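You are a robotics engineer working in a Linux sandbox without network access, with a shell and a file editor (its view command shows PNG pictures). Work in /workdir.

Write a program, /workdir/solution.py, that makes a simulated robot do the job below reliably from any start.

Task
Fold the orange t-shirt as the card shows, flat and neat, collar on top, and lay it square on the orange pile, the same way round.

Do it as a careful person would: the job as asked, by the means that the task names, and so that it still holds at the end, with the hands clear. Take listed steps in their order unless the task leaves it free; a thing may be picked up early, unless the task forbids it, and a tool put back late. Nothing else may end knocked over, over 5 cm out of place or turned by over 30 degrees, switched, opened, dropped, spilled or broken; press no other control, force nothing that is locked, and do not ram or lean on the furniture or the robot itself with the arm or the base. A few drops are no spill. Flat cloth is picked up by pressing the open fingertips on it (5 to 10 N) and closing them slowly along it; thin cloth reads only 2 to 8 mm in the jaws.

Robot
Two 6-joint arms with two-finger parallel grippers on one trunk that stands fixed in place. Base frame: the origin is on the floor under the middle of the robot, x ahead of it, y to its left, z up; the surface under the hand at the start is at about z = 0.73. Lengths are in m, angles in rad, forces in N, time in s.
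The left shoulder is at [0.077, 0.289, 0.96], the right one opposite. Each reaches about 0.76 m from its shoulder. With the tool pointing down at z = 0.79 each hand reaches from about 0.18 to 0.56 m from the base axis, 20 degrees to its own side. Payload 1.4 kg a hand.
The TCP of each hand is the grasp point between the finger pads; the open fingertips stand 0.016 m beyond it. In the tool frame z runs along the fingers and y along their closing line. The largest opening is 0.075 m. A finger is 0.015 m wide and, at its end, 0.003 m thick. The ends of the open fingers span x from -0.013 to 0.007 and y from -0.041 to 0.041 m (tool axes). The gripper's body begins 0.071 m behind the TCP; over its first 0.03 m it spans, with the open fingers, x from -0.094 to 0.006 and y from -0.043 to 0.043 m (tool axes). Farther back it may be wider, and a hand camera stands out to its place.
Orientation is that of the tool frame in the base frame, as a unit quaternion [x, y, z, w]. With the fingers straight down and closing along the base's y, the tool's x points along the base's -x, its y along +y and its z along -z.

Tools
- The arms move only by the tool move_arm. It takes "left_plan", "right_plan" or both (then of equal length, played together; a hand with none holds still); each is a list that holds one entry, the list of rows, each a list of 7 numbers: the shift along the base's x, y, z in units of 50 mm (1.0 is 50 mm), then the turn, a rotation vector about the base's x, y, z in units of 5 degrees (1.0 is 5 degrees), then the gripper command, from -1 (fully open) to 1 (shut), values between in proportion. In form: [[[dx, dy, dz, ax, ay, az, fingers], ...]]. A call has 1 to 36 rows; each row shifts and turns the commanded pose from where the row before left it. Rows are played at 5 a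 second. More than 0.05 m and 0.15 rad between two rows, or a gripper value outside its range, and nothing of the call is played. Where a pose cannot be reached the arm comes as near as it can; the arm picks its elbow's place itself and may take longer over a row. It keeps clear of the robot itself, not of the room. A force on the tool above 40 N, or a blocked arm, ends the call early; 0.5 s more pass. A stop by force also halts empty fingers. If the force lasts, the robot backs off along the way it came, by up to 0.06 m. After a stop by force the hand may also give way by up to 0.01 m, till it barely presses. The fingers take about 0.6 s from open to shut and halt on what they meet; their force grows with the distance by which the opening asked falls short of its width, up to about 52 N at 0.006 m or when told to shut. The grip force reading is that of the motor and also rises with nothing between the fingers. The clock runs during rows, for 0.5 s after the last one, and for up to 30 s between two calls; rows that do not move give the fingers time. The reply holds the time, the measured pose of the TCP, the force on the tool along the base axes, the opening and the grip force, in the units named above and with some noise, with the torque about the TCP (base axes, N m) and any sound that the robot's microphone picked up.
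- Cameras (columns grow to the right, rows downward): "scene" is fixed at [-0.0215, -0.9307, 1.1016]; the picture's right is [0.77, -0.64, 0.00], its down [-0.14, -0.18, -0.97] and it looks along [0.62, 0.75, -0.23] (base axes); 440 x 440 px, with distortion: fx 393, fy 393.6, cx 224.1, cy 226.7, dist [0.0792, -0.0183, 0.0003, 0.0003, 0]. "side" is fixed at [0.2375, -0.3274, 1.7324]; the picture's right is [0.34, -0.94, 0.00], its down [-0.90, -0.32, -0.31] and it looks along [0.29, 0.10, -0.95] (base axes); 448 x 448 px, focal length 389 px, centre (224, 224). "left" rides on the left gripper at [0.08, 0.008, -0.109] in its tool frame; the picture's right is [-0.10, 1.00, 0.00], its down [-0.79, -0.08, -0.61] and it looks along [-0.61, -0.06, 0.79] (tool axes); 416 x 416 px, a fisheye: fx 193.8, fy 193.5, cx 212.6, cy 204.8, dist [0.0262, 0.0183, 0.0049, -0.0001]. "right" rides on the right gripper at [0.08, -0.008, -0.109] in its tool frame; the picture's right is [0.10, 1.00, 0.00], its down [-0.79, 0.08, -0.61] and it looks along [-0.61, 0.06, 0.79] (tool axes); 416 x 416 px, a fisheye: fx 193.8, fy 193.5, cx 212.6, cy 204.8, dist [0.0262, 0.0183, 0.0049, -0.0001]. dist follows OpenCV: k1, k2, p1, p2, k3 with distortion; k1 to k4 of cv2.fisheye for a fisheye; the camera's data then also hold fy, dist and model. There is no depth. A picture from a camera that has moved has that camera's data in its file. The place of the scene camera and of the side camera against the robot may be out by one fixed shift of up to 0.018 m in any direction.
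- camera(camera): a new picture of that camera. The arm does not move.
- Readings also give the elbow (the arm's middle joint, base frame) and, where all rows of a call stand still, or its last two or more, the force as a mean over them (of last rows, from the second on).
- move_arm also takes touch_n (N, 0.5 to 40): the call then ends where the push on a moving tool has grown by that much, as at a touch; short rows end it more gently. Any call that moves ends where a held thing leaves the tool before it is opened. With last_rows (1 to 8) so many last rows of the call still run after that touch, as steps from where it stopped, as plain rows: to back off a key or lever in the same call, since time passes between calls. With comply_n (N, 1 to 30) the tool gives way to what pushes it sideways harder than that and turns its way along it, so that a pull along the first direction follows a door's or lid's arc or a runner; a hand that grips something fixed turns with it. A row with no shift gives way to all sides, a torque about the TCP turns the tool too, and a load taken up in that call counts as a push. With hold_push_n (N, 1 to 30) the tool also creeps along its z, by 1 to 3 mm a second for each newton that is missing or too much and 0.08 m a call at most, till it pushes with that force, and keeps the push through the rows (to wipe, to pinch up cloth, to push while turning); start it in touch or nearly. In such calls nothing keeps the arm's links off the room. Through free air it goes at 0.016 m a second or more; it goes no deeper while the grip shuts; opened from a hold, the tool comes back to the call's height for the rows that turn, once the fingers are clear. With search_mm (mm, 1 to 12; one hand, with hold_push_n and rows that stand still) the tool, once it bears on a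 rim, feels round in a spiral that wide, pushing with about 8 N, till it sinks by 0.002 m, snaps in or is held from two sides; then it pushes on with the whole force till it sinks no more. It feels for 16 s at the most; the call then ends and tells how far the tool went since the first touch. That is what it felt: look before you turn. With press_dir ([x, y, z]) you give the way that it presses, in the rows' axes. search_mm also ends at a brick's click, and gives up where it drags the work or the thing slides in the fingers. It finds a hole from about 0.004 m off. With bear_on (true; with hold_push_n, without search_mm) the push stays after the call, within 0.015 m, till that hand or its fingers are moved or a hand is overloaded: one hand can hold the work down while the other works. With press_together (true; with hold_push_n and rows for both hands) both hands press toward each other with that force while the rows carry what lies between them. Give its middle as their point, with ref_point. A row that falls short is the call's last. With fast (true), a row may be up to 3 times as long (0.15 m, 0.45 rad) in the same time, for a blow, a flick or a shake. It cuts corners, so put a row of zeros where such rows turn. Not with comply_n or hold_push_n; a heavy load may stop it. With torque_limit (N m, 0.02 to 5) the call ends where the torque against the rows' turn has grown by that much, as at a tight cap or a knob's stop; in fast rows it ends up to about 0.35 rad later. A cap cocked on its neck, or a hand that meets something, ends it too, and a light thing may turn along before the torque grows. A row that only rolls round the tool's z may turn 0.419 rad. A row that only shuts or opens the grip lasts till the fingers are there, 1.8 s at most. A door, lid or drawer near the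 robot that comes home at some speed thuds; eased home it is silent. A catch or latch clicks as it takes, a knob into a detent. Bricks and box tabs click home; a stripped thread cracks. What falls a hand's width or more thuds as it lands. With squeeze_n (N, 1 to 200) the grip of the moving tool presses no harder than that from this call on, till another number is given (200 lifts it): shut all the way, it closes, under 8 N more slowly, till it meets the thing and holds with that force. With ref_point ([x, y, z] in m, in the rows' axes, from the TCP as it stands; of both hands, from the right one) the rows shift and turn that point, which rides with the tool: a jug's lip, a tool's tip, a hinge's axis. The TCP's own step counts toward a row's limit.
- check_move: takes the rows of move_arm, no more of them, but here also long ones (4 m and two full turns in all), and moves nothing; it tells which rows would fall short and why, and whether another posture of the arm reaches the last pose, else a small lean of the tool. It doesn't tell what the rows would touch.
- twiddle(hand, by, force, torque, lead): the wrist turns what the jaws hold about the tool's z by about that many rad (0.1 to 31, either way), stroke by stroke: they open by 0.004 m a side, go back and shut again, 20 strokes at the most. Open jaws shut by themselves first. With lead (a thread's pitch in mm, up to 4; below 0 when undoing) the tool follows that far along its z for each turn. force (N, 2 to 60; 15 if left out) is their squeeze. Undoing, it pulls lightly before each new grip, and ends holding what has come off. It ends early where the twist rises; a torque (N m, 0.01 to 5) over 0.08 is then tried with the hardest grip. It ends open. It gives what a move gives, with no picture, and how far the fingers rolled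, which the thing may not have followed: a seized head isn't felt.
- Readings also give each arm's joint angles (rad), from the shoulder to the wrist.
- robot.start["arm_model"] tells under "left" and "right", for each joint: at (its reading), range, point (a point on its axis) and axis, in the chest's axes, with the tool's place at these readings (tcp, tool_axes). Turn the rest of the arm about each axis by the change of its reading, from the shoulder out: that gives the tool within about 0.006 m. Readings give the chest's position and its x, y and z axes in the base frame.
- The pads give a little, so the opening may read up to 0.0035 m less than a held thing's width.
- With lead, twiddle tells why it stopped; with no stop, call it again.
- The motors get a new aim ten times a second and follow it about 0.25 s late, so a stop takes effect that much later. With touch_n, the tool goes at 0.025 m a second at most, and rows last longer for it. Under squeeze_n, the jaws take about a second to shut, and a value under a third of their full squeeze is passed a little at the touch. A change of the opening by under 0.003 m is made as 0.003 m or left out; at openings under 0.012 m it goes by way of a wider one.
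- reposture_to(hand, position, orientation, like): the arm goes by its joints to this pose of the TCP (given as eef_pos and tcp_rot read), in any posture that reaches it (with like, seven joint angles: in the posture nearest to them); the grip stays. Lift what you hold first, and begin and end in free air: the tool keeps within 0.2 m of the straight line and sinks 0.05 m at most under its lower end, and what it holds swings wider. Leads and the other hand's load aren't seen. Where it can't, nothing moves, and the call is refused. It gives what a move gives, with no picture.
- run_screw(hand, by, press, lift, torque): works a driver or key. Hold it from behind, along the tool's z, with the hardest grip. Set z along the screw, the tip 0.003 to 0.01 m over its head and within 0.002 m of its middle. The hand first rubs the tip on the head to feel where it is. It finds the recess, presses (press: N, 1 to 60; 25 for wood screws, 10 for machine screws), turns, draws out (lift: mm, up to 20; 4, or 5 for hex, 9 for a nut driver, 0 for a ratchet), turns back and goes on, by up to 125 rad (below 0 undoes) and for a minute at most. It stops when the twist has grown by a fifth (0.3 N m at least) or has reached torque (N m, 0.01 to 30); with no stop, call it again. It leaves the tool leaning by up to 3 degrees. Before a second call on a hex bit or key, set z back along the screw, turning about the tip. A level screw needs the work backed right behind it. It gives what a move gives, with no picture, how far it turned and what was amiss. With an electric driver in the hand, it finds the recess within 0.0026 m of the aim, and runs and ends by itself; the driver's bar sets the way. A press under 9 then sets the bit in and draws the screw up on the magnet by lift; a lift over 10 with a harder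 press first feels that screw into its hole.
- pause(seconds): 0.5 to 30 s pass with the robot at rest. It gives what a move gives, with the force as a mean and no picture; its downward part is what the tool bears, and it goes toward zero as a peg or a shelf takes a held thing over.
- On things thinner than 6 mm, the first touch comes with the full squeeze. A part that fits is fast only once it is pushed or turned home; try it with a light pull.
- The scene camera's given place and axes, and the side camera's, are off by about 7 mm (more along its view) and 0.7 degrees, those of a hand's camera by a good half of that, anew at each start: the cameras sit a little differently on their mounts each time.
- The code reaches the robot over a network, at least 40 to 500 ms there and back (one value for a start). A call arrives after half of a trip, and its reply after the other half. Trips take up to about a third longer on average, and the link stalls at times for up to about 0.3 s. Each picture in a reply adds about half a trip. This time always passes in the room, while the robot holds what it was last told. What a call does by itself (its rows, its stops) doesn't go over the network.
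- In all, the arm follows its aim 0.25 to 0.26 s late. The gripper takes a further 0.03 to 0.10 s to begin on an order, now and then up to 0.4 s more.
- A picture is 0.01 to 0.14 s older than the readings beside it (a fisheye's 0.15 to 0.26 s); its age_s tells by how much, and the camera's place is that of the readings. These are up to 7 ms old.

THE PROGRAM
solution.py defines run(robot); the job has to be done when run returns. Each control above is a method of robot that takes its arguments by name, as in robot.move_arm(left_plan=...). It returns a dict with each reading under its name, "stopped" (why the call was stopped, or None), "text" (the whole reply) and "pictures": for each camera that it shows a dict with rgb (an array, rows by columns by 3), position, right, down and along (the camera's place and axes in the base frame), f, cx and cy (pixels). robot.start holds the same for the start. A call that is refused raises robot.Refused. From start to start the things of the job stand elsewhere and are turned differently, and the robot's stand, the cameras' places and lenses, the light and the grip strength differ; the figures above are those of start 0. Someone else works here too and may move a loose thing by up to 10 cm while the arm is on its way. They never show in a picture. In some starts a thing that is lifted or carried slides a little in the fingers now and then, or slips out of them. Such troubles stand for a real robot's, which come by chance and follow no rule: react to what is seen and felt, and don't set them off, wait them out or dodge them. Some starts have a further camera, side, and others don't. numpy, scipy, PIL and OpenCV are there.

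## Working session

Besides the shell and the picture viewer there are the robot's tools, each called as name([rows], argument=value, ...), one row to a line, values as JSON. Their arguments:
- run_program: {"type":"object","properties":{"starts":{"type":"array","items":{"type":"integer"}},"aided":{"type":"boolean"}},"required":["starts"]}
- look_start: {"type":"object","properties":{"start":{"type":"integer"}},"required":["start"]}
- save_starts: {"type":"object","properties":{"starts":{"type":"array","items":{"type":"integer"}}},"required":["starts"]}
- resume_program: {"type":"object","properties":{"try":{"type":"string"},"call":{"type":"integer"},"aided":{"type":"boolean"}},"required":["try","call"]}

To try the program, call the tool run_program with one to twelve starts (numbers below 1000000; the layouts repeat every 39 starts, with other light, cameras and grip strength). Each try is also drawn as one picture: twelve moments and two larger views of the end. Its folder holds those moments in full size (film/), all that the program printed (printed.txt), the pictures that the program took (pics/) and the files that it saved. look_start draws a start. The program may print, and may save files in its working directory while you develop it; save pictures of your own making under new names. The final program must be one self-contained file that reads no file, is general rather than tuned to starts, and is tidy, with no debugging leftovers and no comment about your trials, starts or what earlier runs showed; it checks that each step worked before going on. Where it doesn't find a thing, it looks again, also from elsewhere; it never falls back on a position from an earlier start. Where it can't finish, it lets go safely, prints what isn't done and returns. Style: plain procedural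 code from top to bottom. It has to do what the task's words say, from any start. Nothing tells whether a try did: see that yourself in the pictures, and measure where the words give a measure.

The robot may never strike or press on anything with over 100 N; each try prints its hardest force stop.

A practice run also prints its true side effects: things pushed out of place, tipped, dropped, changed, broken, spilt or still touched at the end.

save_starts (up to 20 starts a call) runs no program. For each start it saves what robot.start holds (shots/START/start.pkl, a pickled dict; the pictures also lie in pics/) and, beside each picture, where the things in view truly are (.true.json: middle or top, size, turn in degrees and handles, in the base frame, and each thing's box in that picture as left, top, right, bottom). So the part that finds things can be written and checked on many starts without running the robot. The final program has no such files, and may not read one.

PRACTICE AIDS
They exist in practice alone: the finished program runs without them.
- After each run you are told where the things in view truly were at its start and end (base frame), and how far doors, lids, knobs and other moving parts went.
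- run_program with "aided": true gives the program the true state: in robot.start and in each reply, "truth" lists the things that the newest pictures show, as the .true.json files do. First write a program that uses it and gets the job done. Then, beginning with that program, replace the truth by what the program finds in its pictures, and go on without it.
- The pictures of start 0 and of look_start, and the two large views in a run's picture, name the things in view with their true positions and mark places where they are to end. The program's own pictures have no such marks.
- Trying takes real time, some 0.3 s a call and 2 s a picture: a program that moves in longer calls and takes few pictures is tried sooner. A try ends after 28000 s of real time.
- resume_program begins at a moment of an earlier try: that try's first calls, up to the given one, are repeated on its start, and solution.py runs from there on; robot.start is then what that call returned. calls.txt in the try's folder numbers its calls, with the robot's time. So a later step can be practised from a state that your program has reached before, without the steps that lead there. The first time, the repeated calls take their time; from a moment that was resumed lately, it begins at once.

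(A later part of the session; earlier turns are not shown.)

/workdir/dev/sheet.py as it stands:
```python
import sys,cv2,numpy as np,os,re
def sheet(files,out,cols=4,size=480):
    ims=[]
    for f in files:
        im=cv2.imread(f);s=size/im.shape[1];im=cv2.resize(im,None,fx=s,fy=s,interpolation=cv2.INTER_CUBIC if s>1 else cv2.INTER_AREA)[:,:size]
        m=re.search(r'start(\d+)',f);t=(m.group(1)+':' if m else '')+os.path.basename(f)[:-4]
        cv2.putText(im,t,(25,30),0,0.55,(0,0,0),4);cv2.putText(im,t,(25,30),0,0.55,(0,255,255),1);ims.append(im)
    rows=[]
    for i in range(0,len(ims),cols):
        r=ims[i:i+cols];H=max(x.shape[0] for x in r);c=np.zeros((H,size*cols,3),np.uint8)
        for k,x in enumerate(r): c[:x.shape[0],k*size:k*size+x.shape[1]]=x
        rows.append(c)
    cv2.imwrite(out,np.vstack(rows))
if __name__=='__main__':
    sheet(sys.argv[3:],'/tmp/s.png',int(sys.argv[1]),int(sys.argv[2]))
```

```bash
cd /workdir; cat > dev/sh.sh <<'E'
#!/bin/bash
# sh.sh run name out [cols size]
cd /workdir; python3 dev/sheet.py ${4:-4} ${5:-450} $(for d in $(ls -d runs/$1_start* | sort -V); do ls $d/v*_$2.jpg 2>/dev/null; done); cp /tmp/s.png /tmp/$3.png
E
chmod +x dev/sh.sh; python3 - <<'E'
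import cv2,glob,numpy as np
ims=[]
for s in (9,12,14,8,15,19,0,10,3,11,1,16):
    im=cv2.imread(glob.glob(f'runs/012_start{s}/v*_sides.jpg')[0])[150:350,40:460]
    im=cv2.resize(im,None,fx=1.45,fy=1.45,interpolation=cv2.INTER_CUBIC);cv2.putText(im,f'{s}',(5,20),0,.6,(255,0,0),2);ims.append(im)
cv2.imwrite('/tmp/s1.png',np.vstack([np.hstack(ims[i:i+3]) for i in range(0,12,3)]))
E
dev/sh.sh 012 strip s2 6 320; for s in 9 12 14 8 15 19 0 10 3 11 1 16; do echo "== $s"; grep -E '^(VAR|MISSED|HELD|SHIFT|NOEDGE)' runs/012_start$s/log.txt | cut -c1-200 | tr '\n' ';' | sed "s/[()',]//g; s/left/l/g; s/right/r/g"; echo; done
```

```text
== 9
VAR 0.013 0.03 0.004 0.03 peak 0.205 0.0 side 0.045 us 0.095 swF 0.0;HELD [l 0.003 49.9 r 0.0033 38.9];HELD [l 0.003 49.8 r 0.0023 49.9];HELD [l 0.0 38.8 r 0.0 38.4];MISSED H 0;HELD [l 0.0069 15.6 r 0.0026 49.8];NOEDGE [0.238  0.0735] [ 0.238  -0.0735];NOEDGE [0.238  0.0735] [ 0.238  -0.0735];HELD [l 0.0043 38.5 r 0.0059 33.4];SHIFT 0.0 half 0.04738829423847203 off -0.001788939629876387;
== 12
VAR 0.005 0.03 0.002 0.028 peak 0.22 0.0 side 0.033 us 0.095 swF 0.0;HELD [l 0.0032 43.4 r 0.0029 46.3];HELD [l 0.0029 51.0 r 0.0017 46.6];HELD [l 0.0032 51.3 r 0.0035 51.0];HELD [l 0.0026 38.5 r 0.0058 33.9];SHIFT 0.0 half 0.06684346529532909 off 0.002772927532911154;
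== 14
VAR 0.0 0.036 -0.002 0.034 peak 0.205 0.03 side 0.045 us 0.108 swF 0.0;HELD [l 0.0031 49.7 r 0.0034 49.6];HELD [l 0.0031 49.3 r 0.002 49.9];HELD [l 0.0 34.9 r 0.0 38.8];MISSED H 0;HELD [l 0.0 38.3 r 0.0 38.4];MISSED H 1;HELD [l 0.0 38.5 r 0.0064 5.3];MISSED H 2;
== 8
VAR 0.013 0.03 0.004 0.03 peak 0.22 0.03 side 0.033 us 0.108 swF 0.012;HELD [l 0.0036 34.4 r 0.0029 54.6];HELD [l 0.0027 55.1 r 0.0015 55.4];HELD [l 0.0 42.7 r 0.0 42.3];MISSED H 0;HELD [l 0.0 42.8 r 0.0 42.4];MISSED H 1;HELD [l 0.0 42.4 r 0.0031 44.3];MISSED H 2;
== 15
VAR 0.005 0.03 0.002 0.028 peak 0.205 0.0 side 0.02 us 0.095 swF 0.012;HELD [l 0.0029 52.4 r 0.0029 52.1];HELD [l 0.0032 51.9 r 0.001 52.1];MISSED B 0;HELD [l 0.0029 52.2 r 0.0019 51.5];HELD [l 0.0 36.7 r 0.0 36.1];MISSED H 0;HELD [l 0.0 40.5 r 0.0 39.6];MISSED H 1;HELD [l 0.0032 52.4 r 0.0022 19.0];HELD [l 0.0058 32.1 r 0.0074 6.9];SHIFT 0.0 half 0.07389355184135873 off 0.0033398816637901846;
== 19
VAR 0.0 0.036 -0.002 0.034 peak 0.22 0.0 side 0.045 us 0.095 swF 0.012;HELD [l 0.0034 43.9 r 0.0036 44.2];HELD [l 0.0023 47.5 r 0.0021 47.3];HELD [l 0.0063 6.8 r 0.0073 10.7];HELD [l 0.0032 45.5 r 0.0061 37.6];SHIFT 0.0 half 0.05583981779391864 off 0.0033522842297902854;
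== 0
VAR 0.013 0.03 0.004 0.03 peak 0.205 0.03 side 0.033 us 0.108 swF 0.0;HELD [l 0.0038 13.9 r 0.0032 42.2];HELD [l 0.0022 51.6 r 0.0024 51.5];HELD [l 0.003 52.3 r 0.0027 52.0];HELD [l 0.0051 51.8 r 0.0065 28.1];SHIFT 0.0 half 0.05065448661846246 off 0.002427094729451698;
== 10
VAR 0.005 0.03 0.002 0.028 peak 0.22 0.03 side 0.02 us 0.108 swF 0.0;HELD [l 0.0032 38.4 r 0.0032 52.4];HELD [l 0.0022 51.7 r 0.0014 51.7];HELD [l 0.0 39.7 r 0.0 40.1];MISSED H 0;HELD [l 0.0 39.7 r 0.0 40.5];MISSED H 1;HELD [l 0.0 39.6 r 0.0036 52.1];MISSED H 2;
== 3
VAR 0.0 0.036 -0.002 0.034 peak 0.205 0.0 side 0.045 us 0.095 swF 0.0;HELD [l 0.0031 45.6 r 0.0029 37.7];HELD [l 0.0029 47.6 r 0.0019 50.2];HELD [l 0.0029 50.1 r 0.0014 50.0];HELD [l 0.0 0.0 r 0.0 38.5];MISSED F 0;HELD [l 0.0 37.1 r 0.0005 0.0];MISSED F 1;HELD [l 0.0029 7.9 r 0.0 38.7];MISSED F 2;
== 11
VAR 0.013 0.03 0.004 0.03 peak 0.22 0.0 side 0.055 us 0.095 swF 0.012;HELD [l 0.0035 38.0 r 0.003 40.1];HELD [l 0.0014 46.9 r 0.0021 54.0];HELD [l 0.0028 42.8 r 0.0035 47.4];HELD [l 0.0048 54.1 r 0.0051 53.8];SHIFT 0.0 half 0.026490171743220325 off 0.011792890565681658;
== 1
VAR 0.005 0.03 0.002 0.028 peak 0.205 0.03 side 0.02 us 0.108 swF 0.012;HELD [l 0.0032 39.5 r 0.0032 43.8];HELD [l 0.0022 52.7 r 0.0018 53.1];HELD [l 0.0 40.6 r 0.0 41.3];MISSED H 0;HELD [l 0.0029 37.6 r 0.0036 53.1];HELD [l 0.0065 34.3 r 0.0054 53.1];SHIFT 0.0 half 0.0774956856333151 off 0.0021385301856776655;
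== 16
VAR 0.0 0.036 -0.002 0.034 peak 0.22 0.03 side 0.033 us 0.108 swF 0.012;HELD [l 0.0031 58.2 r 0.0029 46.2];HELD [l 0.0028 53.8 r 0.0039 59.7];HELD [l 0.0071 6.3 r 0.0028 60.0];HELD [l 0.0041 60.2 r 0.0066 33.9];SHIFT 0.0 half 0.0571724492133919 off -0.0005717458456402594;
```

View /tmp/s1.png

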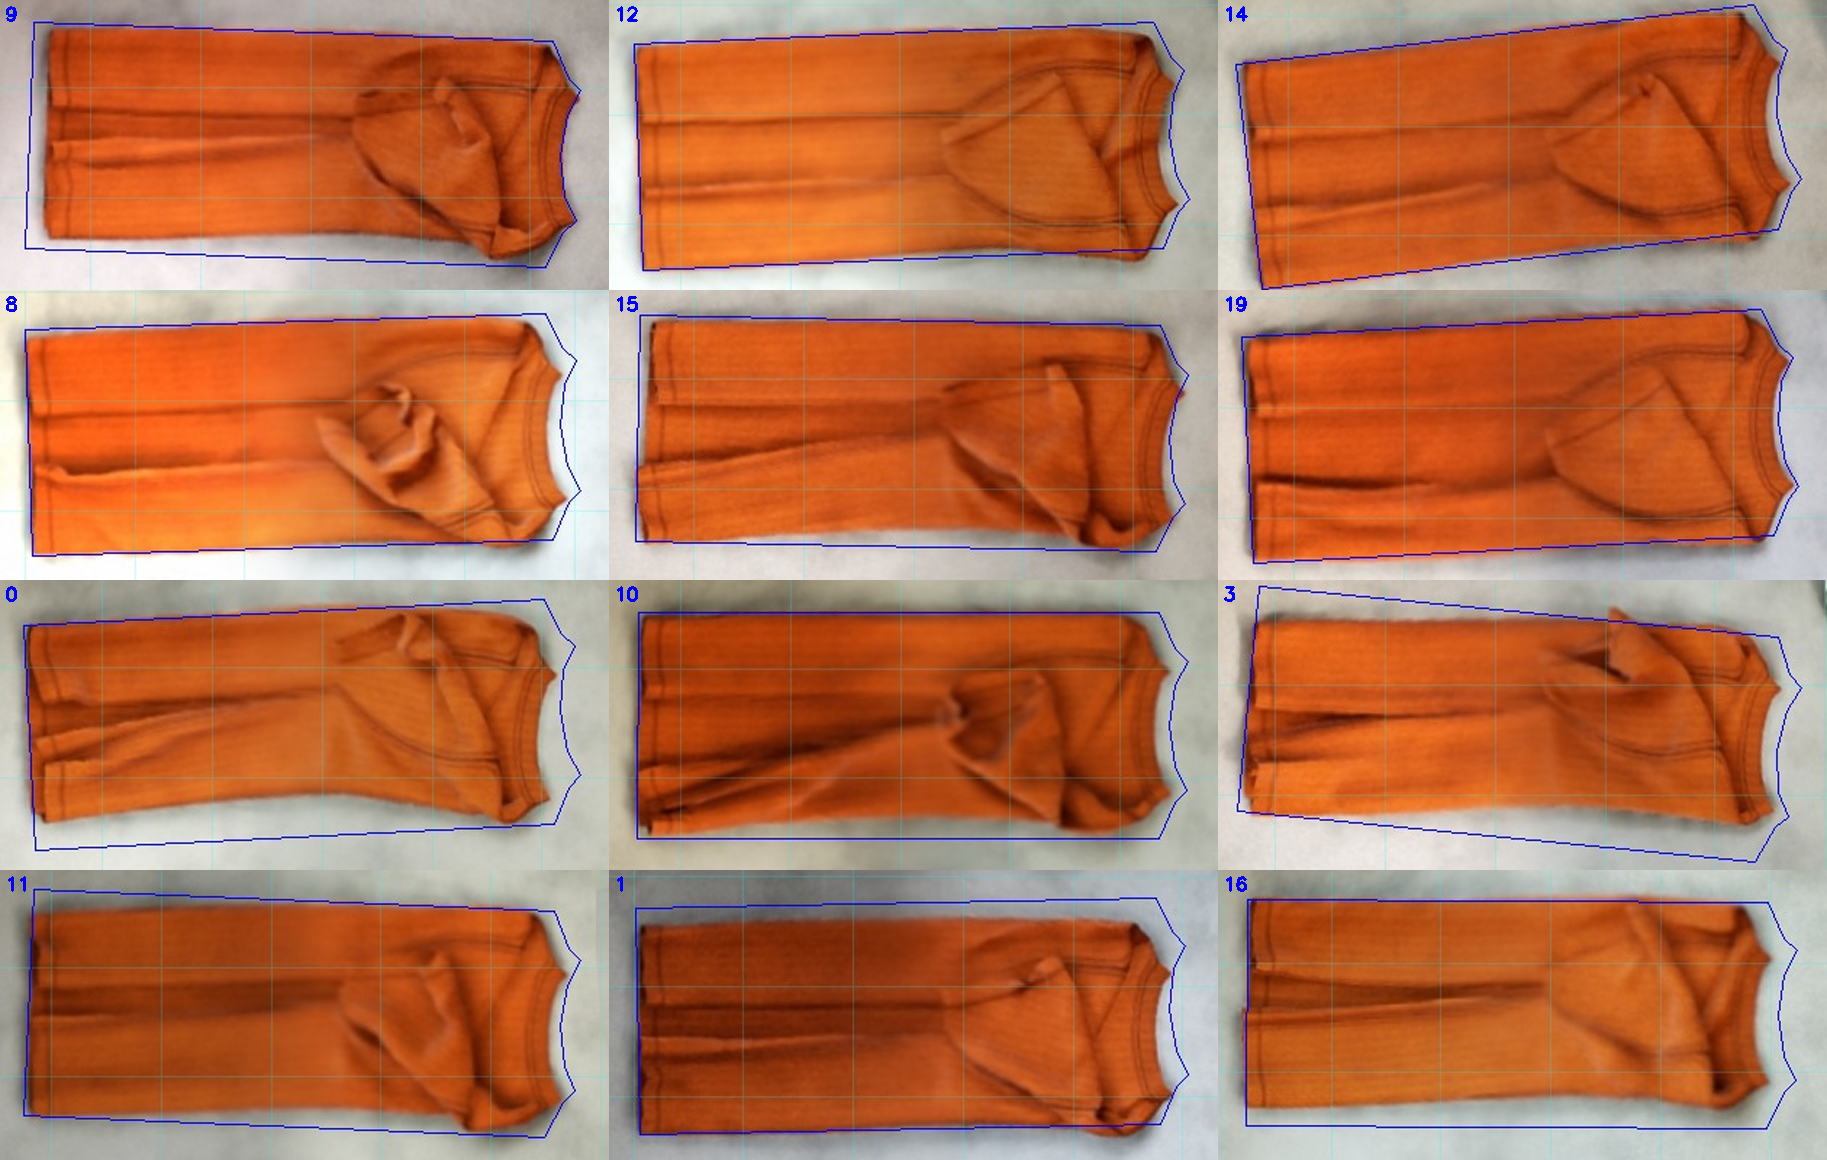

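View /tmp/s2.png

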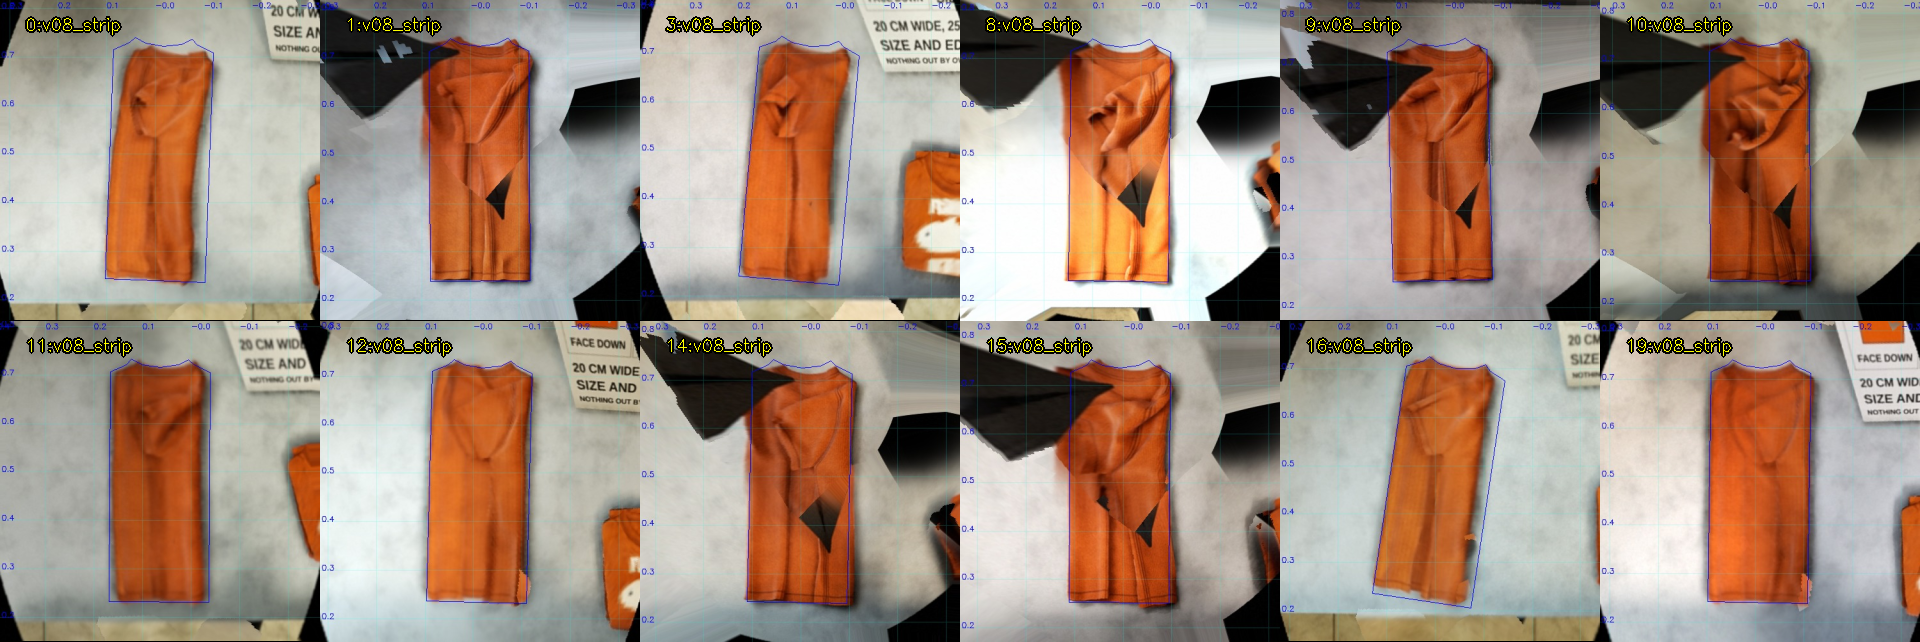

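```bash
cd /workdir; for s in 14 10; do echo "== $s"; sed -n '/^edges/,$p' runs/012_start$s/log.txt | head -18 | cut -c1-420; done;  for s in 9 12 14 8 15 19 0 10 3 11 1 16; do echo "== $s"; sed -n '/^foldA/,/^SEE sides/p' runs/012_start$s/log.txt | grep -vE '^(HELD|DOWN|PINCH)' | tail -5 | head -3 | cut -c1-250; done
```

```text
== 14
edges [0.04   0.1017 0.44   0.1024] [ 0.04   -0.1029  0.44   -0.0977]
  t=95.3 w=577 l [0.5099 0.2388 0.7505] err[ 1 -2  1] F[0 0 1] w0.0000 r [ 0.5354 -0.0879  0.7517] err[-2  0  2] F[0 0 2] w0.0000 
  t=96.7 w=588 l [0.508  0.2402 0.7375] err[-1 -1  0] F[-6  2  9] w0.0000 r [ 0.5362 -0.0881  0.7366] err[-1  0  0] F[-6 -2  7] w0.0000 
  t=102.4 w=651 l [ 0.3255 -0.0654  0.7408] err[-2  9  4] F[-3  7  7] w0.0000 r [ 0.6565 -0.0719  0.7365] err[-1 -4  0] F[ 0 -1  5] w0.0000 
  t=103.8 w=666 l [ 0.326  -0.0665  0.7685] err[  1  -1 -19] F[-1  0 -1] w0.0000 r [ 0.6573 -0.0709  0.7687] err[  1   1 -18] F[ 2  2 -2] w0.0000  left hand out of reach, approached as far as the arm can: row 4 (row 4: the arm would meet the other arm; short by 0.016 m and 0.0 rad) right hand out of reach, approached as far as the arm can: row 4 (row 4: the arm would meet the other arm; short by 0.021 m and 0.017 rad
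  t=105.1 w=668 l [ 0.3236 -0.0636  0.7733] err[-161 -242 -197] F[-2  1 -1] w0.0000 r [ 0.6555 -0.071   0.802 ] err[ 170  130 -168] F[ 0  0 -2] w0.0000  left hand out of reach, approached as far as the arm can: row 1 (row 1: the arm would meet the other arm; short by 0.029 m and 0.017 rad)
SEE strip guess [ 0.2353 -0.0238  0.05  ] found [ 0.241   0.008  -0.0215] cover 0.79
   truth {'centre': [0.494, -0.008, 0.736], 'corners': [[0.692, -0.112, 0.734], [0.705, 0.081, 0.746], [0.243, 0.103, 0.738], [0.232, -0.102, 0.742]], 'top_z': 0.753, 'own_corners': [[0.235, -0.052, 0.741], [0.244, 0.028, 0.742], [0.626, -0.071, 0.736], [0.616, 0.036, 0.747]], 'lies_open': 0.53, 'neck': [0.71, -0.015, 0.732]}
strip [0.02   0.1022 0.44   0.109 ] [ 0.02   -0.1187  0.44   -0.1059] [-0.0026 -0.08    0.0045  0.08  ] [ 0.4696 -0.03    0.4771  0.03  ]
  t=107.3 w=676 l [ 0.3257 -0.0658  0.779 ] err[  56 -157   30] F[ 2 -3 -1] w0.0722 r [ 0.6728 -0.0569  0.8062] err[416  37  57] F[-5 -4  1] w0.0722  right hand out of reach, approached as far as the arm can: row 1 (row 1: the arm would meet the other arm; short by 0.012 m and 0.017 rad)
  t=108.6 w=679 l [ 0.3254 -0.0665  0.7793] err[  55 -158   30] F[ 2 -3 -2] w0.0361 r [ 0.6728 -0.0566  0.8061] err[416  37  57] F[-8 -4  1] w0.0364  left hand out of reach, approached as far as the arm can: row 1 (row 1: the arm would meet the other arm; short by 0.012 m and 0.122 rad)
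  t=109.5 w=680 l [ 0.3259 -0.0666  0.7812] err[  56 -158   45] F[ 4 -4 -1] w0.0361 r [ 0.6728 -0.0565  0.8061] err[416  37  70] F[-7 -4  0] w0.0364  right hand out of reach, approached as far as the arm can: row 1 (row 1: the arm would meet the other arm; short by 0.048 m and 0.07 rad)
DOWN [('left', [56.0, -158.0, 45.0]), ('right', [416.0, 37.0, 70.0])]
  t=111.8 w=683 l [ 0.3277 -0.0684  0.7827] err[  58 -160   47] F[ 5 -6 -1] w0.0000 r [ 0.673  -0.0565  0.8061] err[416  37  70] F[-8 -4  1] w0.0000 
PINCH [('left', [58.0, -160.0, 47.0], 0.0, 35.2), ('right', [416.0, 37.0, 70.0], 0.0, 38.7)]
  t=112.8 w=685 l [ 0.3276 -0.0684  0.7827] err[  0   0 -18] F[ 5 -5 -1] w0.0000 r [ 0.673  -0.0564  0.8061] err[  0   0 -18] F[-8 -4  0] w0.0000  left hand out of reach, approached as far as the arm can: row 1 (row 1: the arm would meet the other arm; short by 0.016 m and 0.14 rad)
HELD [('left', 0.0, 34.9), ('right', 0.0, 38.8)]
MISSED H 0
== 10
edges [0.04   0.1016 0.44   0.103 ] [ 0.04   -0.0888  0.44   -0.0821]
  t=98.7 w=689 l [0.4928 0.1462 0.7494] err[-1 -3 -1] F[-1  0  2] w0.0000 r [ 0.4807 -0.1815  0.7489] err[-2  0 -1] F[0 0 1] w0.0000 
  t=100.2 w=704 l [0.4921 0.1498 0.7346] err[-1  1 -2] F[-2  0  6] w0.0000 r [ 0.4808 -0.1807  0.7375] err[-2  0  0] F[0 0 8] w0.0000 
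  t=105.7 w=756 l [ 0.3293 -0.0747  0.7372] err[1 8 0] F[-4  6  6] w0.0000 r [ 0.6634 -0.0813  0.738 ] err[ 5 -5  1] F[4 1 6] w0.0000 
  t=106.9 w=768 l [ 0.3348 -0.0787  0.7788] err[ 6 -4 -8] F[ 0 -1 -1] w0.0000 r [ 0.6612 -0.0816  0.7817] err[-2  0 -5] F[ 8  4 -1] w0.0000 
  t=107.8 w=772 l [ 0.3308 -0.0742  0.7847] err[-154 -244 -185] F[-1  0 -2] w0.0000 r [ 0.6589 -0.0815  0.8095] err[ 174  129 -161] F[ 0  0 -3] w0.0000  left hand out of reach, approached as far as the arm can: row 1 (row 1: the arm would meet the other arm; short by 0.032 m and 0.017 rad)
SEE strip guess [ 0.2353 -0.0325  0.05  ] found [ 0.2472 -0.0056  0.008 ] cover 0.82
   truth {'centre': [0.499, -0.022, 0.737], 'corners': [[0.729, -0.096, 0.736], [0.718, 0.046, 0.74], [0.253, 0.087, 0.739], [0.24, -0.102, 0.744]], 'top_z': 0.774, 'own_corners': [[0.248, -0.073, 0.74], [0.252, 0.011, 0.739], [0.624, -0.094, 0.735], [0.6, -0.006, 0.749]], 'lies_open': 0.49, 'neck': [0.716, -0.046, 0.732]}
strip [0.02   0.1012 0.44   0.1189] [ 0.02   -0.1043  0.44   -0.1009] [-0.001  -0.08    0.0013  0.08  ] [ 0.4796 -0.03    0.4949  0.03  ]
  t=109.9 w=779 l [ 0.3323 -0.0756  0.792 ] err[  62 -153   43] F[ 1 -2 -2] w0.0724 r [ 0.68   -0.0686  0.8219] err[412  23  73] F[-8 -5  0] w0.0724  right hand out of reach, approached as far as the arm can: row 1 (row 1: the arm would meet the other arm; short by 0.009 m and 0.017 rad)
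  t=110.8 w=780 l [ 0.3324 -0.0757  0.7921] err[  62 -153   43] F[ 0 -1 -1] w0.0364 r [ 0.6821 -0.0678  0.8234] err[414  24  74] F[0 0 0] w0.0364  left hand out of reach, approached as far as the arm can: row 1 (row 1: the arm would meet the other arm; short by 0.012 m and 0.14 rad)
  t=111.8 w=782 l [ 0.3325 -0.0761  0.7925] err[  62 -153   56] F[ 5 -6  0] w0.0364 r [ 0.701  -0.0623  0.83  ] err[433  30  94] F[-8 -4  0] w0.0364  right hand out of reach, approached as far as the arm can: row 1 (row 1: the arm would meet the other arm; short by 0.033 m and 0.052 rad)
DOWN [('left', [62.0, -153.0, 56.0]), ('right', [433.0, 30.0, 94.0])]
  t=114.4 w=784 l [ 0.3326 -0.0762  0.7917] err[  62 -153   56] F[ 4 -5 -1] w0.0000 r [ 0.7009 -0.0631  0.8293] err[432  29  93] F[-1 -2  1] w0.0000 
PINCH [('left', [62.0, -153.0, 56.0], 0.0, 40.5), ('right', [432.0, 29.0, 93.0], 0.0, 40.2)]
  t=115.3 w=787 l [ 0.3326 -0.0762  0.7917] err[  0   0 -18] F[ 0  0 -2] w0.0000 r [ 0.7009 -0.0633  0.8291] err[  0   0 -18] F[-4 -2  1] w0.0000  left hand out of reach, approached as far as the arm can: row 1 (row 1: the arm would meet the other arm; short by 0.011 m and 0.105 rad)
HELD [('left', 0.0, 39.7), ('right', 0.0, 40.1)]
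MISSED H 0
== 9
  t=96.2 w=620 l [0.5015 0.3269 0.7456] err[ 0 -2 -1] F[0 0 4] w0.0026 r [ 0.5801 -0.0232  0.7496] err[-7  4 -3] F[-6 -4  2] w0.0023 
   truth {'centre': [0.55, 0.085, 0.738], 'corners': [[0.633, -0.122, 0.745], [0.654, 0.332, 0.734], [0.466, 0.339, 0.734], [0.478, -0.141, 0.732]], 'top_z': 0.768, 'own_corners': [[0.506, 0.341, 0.745], [0.582, 0.335, 0.742], [0.477, -0.036, 0.736],
  t=99.3 w=653 l [0.5793 0.329  0.8154] err[ 5  1 -2] F[ 0  0 -2] w0.0498 r [ 0.6597 -0.0321  0.8222] err[ 2 -4 -5] F[6 4 0] w0.0502 
== 12
  t=91.4 w=516 l [0.5048 0.3224 0.7459] err[-3 -1 -1] F[-1  1  2] w0.0029 r [ 0.5942 -0.0305  0.7535] err[-4  2  1] F[-6 -4  1] w0.0017 
   truth {'centre': [0.564, 0.085, 0.737], 'corners': [[0.467, -0.119, 0.733], [0.661, -0.123, 0.743], [0.659, 0.342, 0.738], [0.46, 0.341, 0.74]], 'top_z': 0.766, 'own_corners': [[0.504, 0.341, 0.749], [0.59, 0.339, 0.738], [0.511, -0.047, 0.744], [
  t=94.5 w=554 l [0.5836 0.3241 0.8177] err[3 0 0] F[-1  0 -2] w0.0499 r [ 0.6738 -0.0312  0.8298] err[5 0 2] F[-2 -1 -1] w0.0496 
== 14
  t=84.6 w=525 l [0.4916 0.3246 0.7445] err[-2 -2 -3] F[-1  1  2] w0.0031 r [ 0.5917 -0.0273  0.7512] err[-5  1 -2] F[-8 -5  2] w0.0020 
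   truth {'centre': [0.566, 0.084, 0.737], 'corners': [[0.472, -0.118, 0.734], [0.667, -0.121, 0.747], [0.662, 0.34, 0.738], [0.457, 0.34, 0.743]], 'top_z': 0.759, 'own_corners': [[0.489, 0.34, 0.749], [0.588, 0.336, 0.743], [0.511, -0.048, 0.736], [
  t=87.4 w=559 l [0.5711 0.3275 0.8179] err[4 0 0] F[-2  0 -1] w0.0504 r [ 0.668  -0.0304  0.8232] err[ 1 -2 -4] F[ 7  4 -1] w0.0498 
== 8
  t=94.7 w=631 l [0.5092 0.383  0.7433] err[-2  1 -4] F[-1  1  2] w0.0026 r [0.5948 0.028  0.7529] err[-2  3  0] F[-6 -6  2] w0.0015 
   truth {'centre': [0.562, 0.146, 0.738], 'corners': [[0.478, -0.061, 0.741], [0.654, -0.064, 0.742], [0.653, 0.398, 0.734], [0.465, 0.396, 0.735]], 'top_z': 0.774, 'own_corners': [[0.509, 0.391, 0.741], [0.585, 0.396, 0.741], [0.513, 0.009, 0.737],
  t=98.0 w=671 l [0.5864 0.3841 0.8156] err[ 3  0 -2] F[-1  1 -3] w0.0503 r [0.6672 0.0225 0.8202] err[ 1 -3 -9] F[ 4  3 -2] w0.0498 
== 15
  t=99.0 w=670 l [0.488  0.338  0.7473] err[ 0 -3  0] F[ 0 -2  2] w0.0029 r [ 0.5813 -0.0167  0.7527] err[-3  9  0] F[-6 -3  2] w0.0019 
   truth {'centre': [0.555, 0.088, 0.738], 'corners': [[0.636, -0.126, 0.735], [0.66, 0.33, 0.739], [0.464, 0.346, 0.74], [0.473, -0.135, 0.734]], 'top_z': 0.779, 'own_corners': [[0.492, 0.349, 0.753], [0.582, 0.331, 0.745], [0.491, -0.044, 0.735], [
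  t=101.7 w=698 l [0.563  0.3369 0.8168] err[ 3 -1 -1] F[ 0  0 -2] w0.0496 r [ 0.6585 -0.033   0.8207] err[ 3 -4 -7] F[-2 -1 -2] w0.0502 
== 19
  t=92.3 w=513 l [0.5003 0.3256 0.7459] err[ 0 -3 -1] F[-1  1  2] w0.0023 r [ 0.5976 -0.0297  0.7561] err[-3  2  3] F[-6 -4  1] w0.0019 
   truth {'centre': [0.567, 0.088, 0.737], 'corners': [[0.469, -0.119, 0.733], [0.656, -0.13, 0.74], [0.66, 0.345, 0.737], [0.463, 0.341, 0.738]], 'top_z': 0.762, 'own_corners': [[0.501, 0.343, 0.742], [0.59, 0.339, 0.742], [0.515, -0.042, 0.736], [0
  t=95.7 w=552 l [0.5721 0.3276 0.8171] err[-1 -1  0] F[-1  0 -2] w0.0498 r [ 0.6753 -0.0329  0.8307] err[ 4 -2  3] F[-1 -1 -2] w0.0504 
== 0
  t=104.5 w=681 l [0.4926 0.2707 0.7467] err[-2 -4  0] F[-2  0  3] w0.0022 r [ 0.5822 -0.0799  0.7533] err[-4  5  0] F[-5 -2  3] w0.0024 
   truth {'centre': [0.544, 0.031, 0.738], 'corners': [[0.469, -0.194, 0.732], [0.62, -0.179, 0.741], [0.641, 0.278, 0.74], [0.459, 0.276, 0.757]], 'top_z': 0.768, 'own_corners': [[0.489, 0.28, 0.741], [0.568, 0.269, 0.741], [0.472, -0.093, 0.736], [
  t=107.8 w=716 l [0.5698 0.2704 0.8169] err[ 3 -1 -1] F[-1 -1 -2] w0.0500 r [ 0.6625 -0.0892  0.8277] err[ 6 -1  0] F[8 5 1] w0.0502 
== 10
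  t=88.4 w=637 l [0.4853 0.2311 0.7456] err[-2 -3 -1] F[-1  0  3] w0.0022 r [ 0.5939 -0.1249  0.7512] err[-3  6 -2] F[-3 -2  2] w0.0014 
   truth {'centre': [0.551, -0.018, 0.738], 'corners': [[0.484, -0.249, 0.733], [0.632, -0.228, 0.741], [0.651, 0.229, 0.74], [0.458, 0.231, 0.744]], 'top_z': 0.78, 'own_corners': [[0.481, 0.235, 0.749], [0.577, 0.23, 0.74], [0.483, -0.144, 0.735], [
  t=91.2 w=669 l [0.5643 0.2331 0.8164] err[ 5 -1 -1] F[-1  0 -2] w0.0500 r [ 0.6719 -0.136   0.82  ] err[ 4 -5 -7] F[-1  0 -2] w0.0500 
== 3
  t=93.9 w=522 l [0.4892 0.425  0.7459] err[-2 -2 -1] F[0 0 2] w0.0029 r [0.5863 0.0634 0.7531] err[-4  4  0] F[-6 -4  2] w0.0017 
   truth {'centre': [0.55, 0.17, 0.738], 'corners': [[0.63, -0.036, 0.744], [0.656, 0.413, 0.743], [0.468, 0.423, 0.732], [0.477, -0.056, 0.732]], 'top_z': 0.77, 'own_corners': [[0.493, 0.429, 0.751], [0.578, 0.416, 0.744], [0.477, 0.042, 0.736], [0.
  t=97.1 w=559 l [0.5642 0.4226 0.8162] err[ 1  0 -1] F[-1  0 -2] w0.0499 r [0.6592 0.0536 0.8215] err[ 0 -1 -8] F[ 7  7 -1] w0.0502 
== 11
  t=99.0 w=669 l [0.5101 0.4201 0.7469] err[ 0 -3  0] F[-1  0  1] w0.0014 r [0.5916 0.0652 0.7535] err[-4  6  1] F[-7 -5  2] w0.0018 
   truth {'centre': [0.555, 0.17, 0.738], 'corners': [[0.48, -0.06, 0.737], [0.641, -0.039, 0.732], [0.649, 0.416, 0.744], [0.474, 0.426, 0.742]], 'top_z': 0.776, 'own_corners': [[0.518, 0.43, 0.74], [0.583, 0.416, 0.744], [0.495, 0.039, 0.735], [0.5
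  t=102.1 w=708 l [0.5863 0.4237 0.8164] err[ 4  1 -1] F[-1  0 -2] w0.0499 r [0.6669 0.056  0.8254] err[ 3 -3 -4] F[ 4  5 -2] w0.0499 
== 1
  t=79.0 w=508 l [0.5071 0.2821 0.7465] err[-1 -2  0] F[-1  1  3] w0.0022 r [ 0.5945 -0.0683  0.7517] err[-5  3 -1] F[-4 -2  2] w0.0018 
   truth {'centre': [0.559, 0.04, 0.738], 'corners': [[0.478, -0.172, 0.738], [0.65, -0.163, 0.751], [0.655, 0.292, 0.737], [0.47, 0.293, 0.742]], 'top_z': 0.769, 'own_corners': [[0.511, 0.297, 0.74], [0.578, 0.289, 0.742], [0.491, -0.088, 0.735], [0
  t=81.7 w=538 l [0.5842 0.2862 0.8162] err[ 4  2 -1] F[-1 -1 -2] w0.0500 r [ 0.671  -0.0736  0.819 ] err[ 1 -3 -8] F[-1  0 -2] w0.0497 
== 16
  t=94.2 w=581 l [0.5119 0.2709 0.7447] err[-3 -3 -2] F[-1  0  2] w0.0027 r [ 0.594  -0.0804  0.7519] err[-5  4 -1] F[-5 -2  2] w0.0038 
   truth {'centre': [0.561, 0.036, 0.738], 'corners': [[0.492, -0.189, 0.732], [0.647, -0.17, 0.747], [0.653, 0.286, 0.734], [0.469, 0.29, 0.744]], 'top_z': 0.769, 'own_corners': [[0.511, 0.293, 0.754], [0.584, 0.283, 0.744], [0.495, -0.094, 0.738], 
  t=97.5 w=621 l [0.5913 0.2725 0.8168] err[ 4 -1 -1] F[-1  0 -1] w0.0501 r [ 0.6735 -0.0866  0.8258] err[ 4 -1 -2] F[7 4 0] w0.0504 
```

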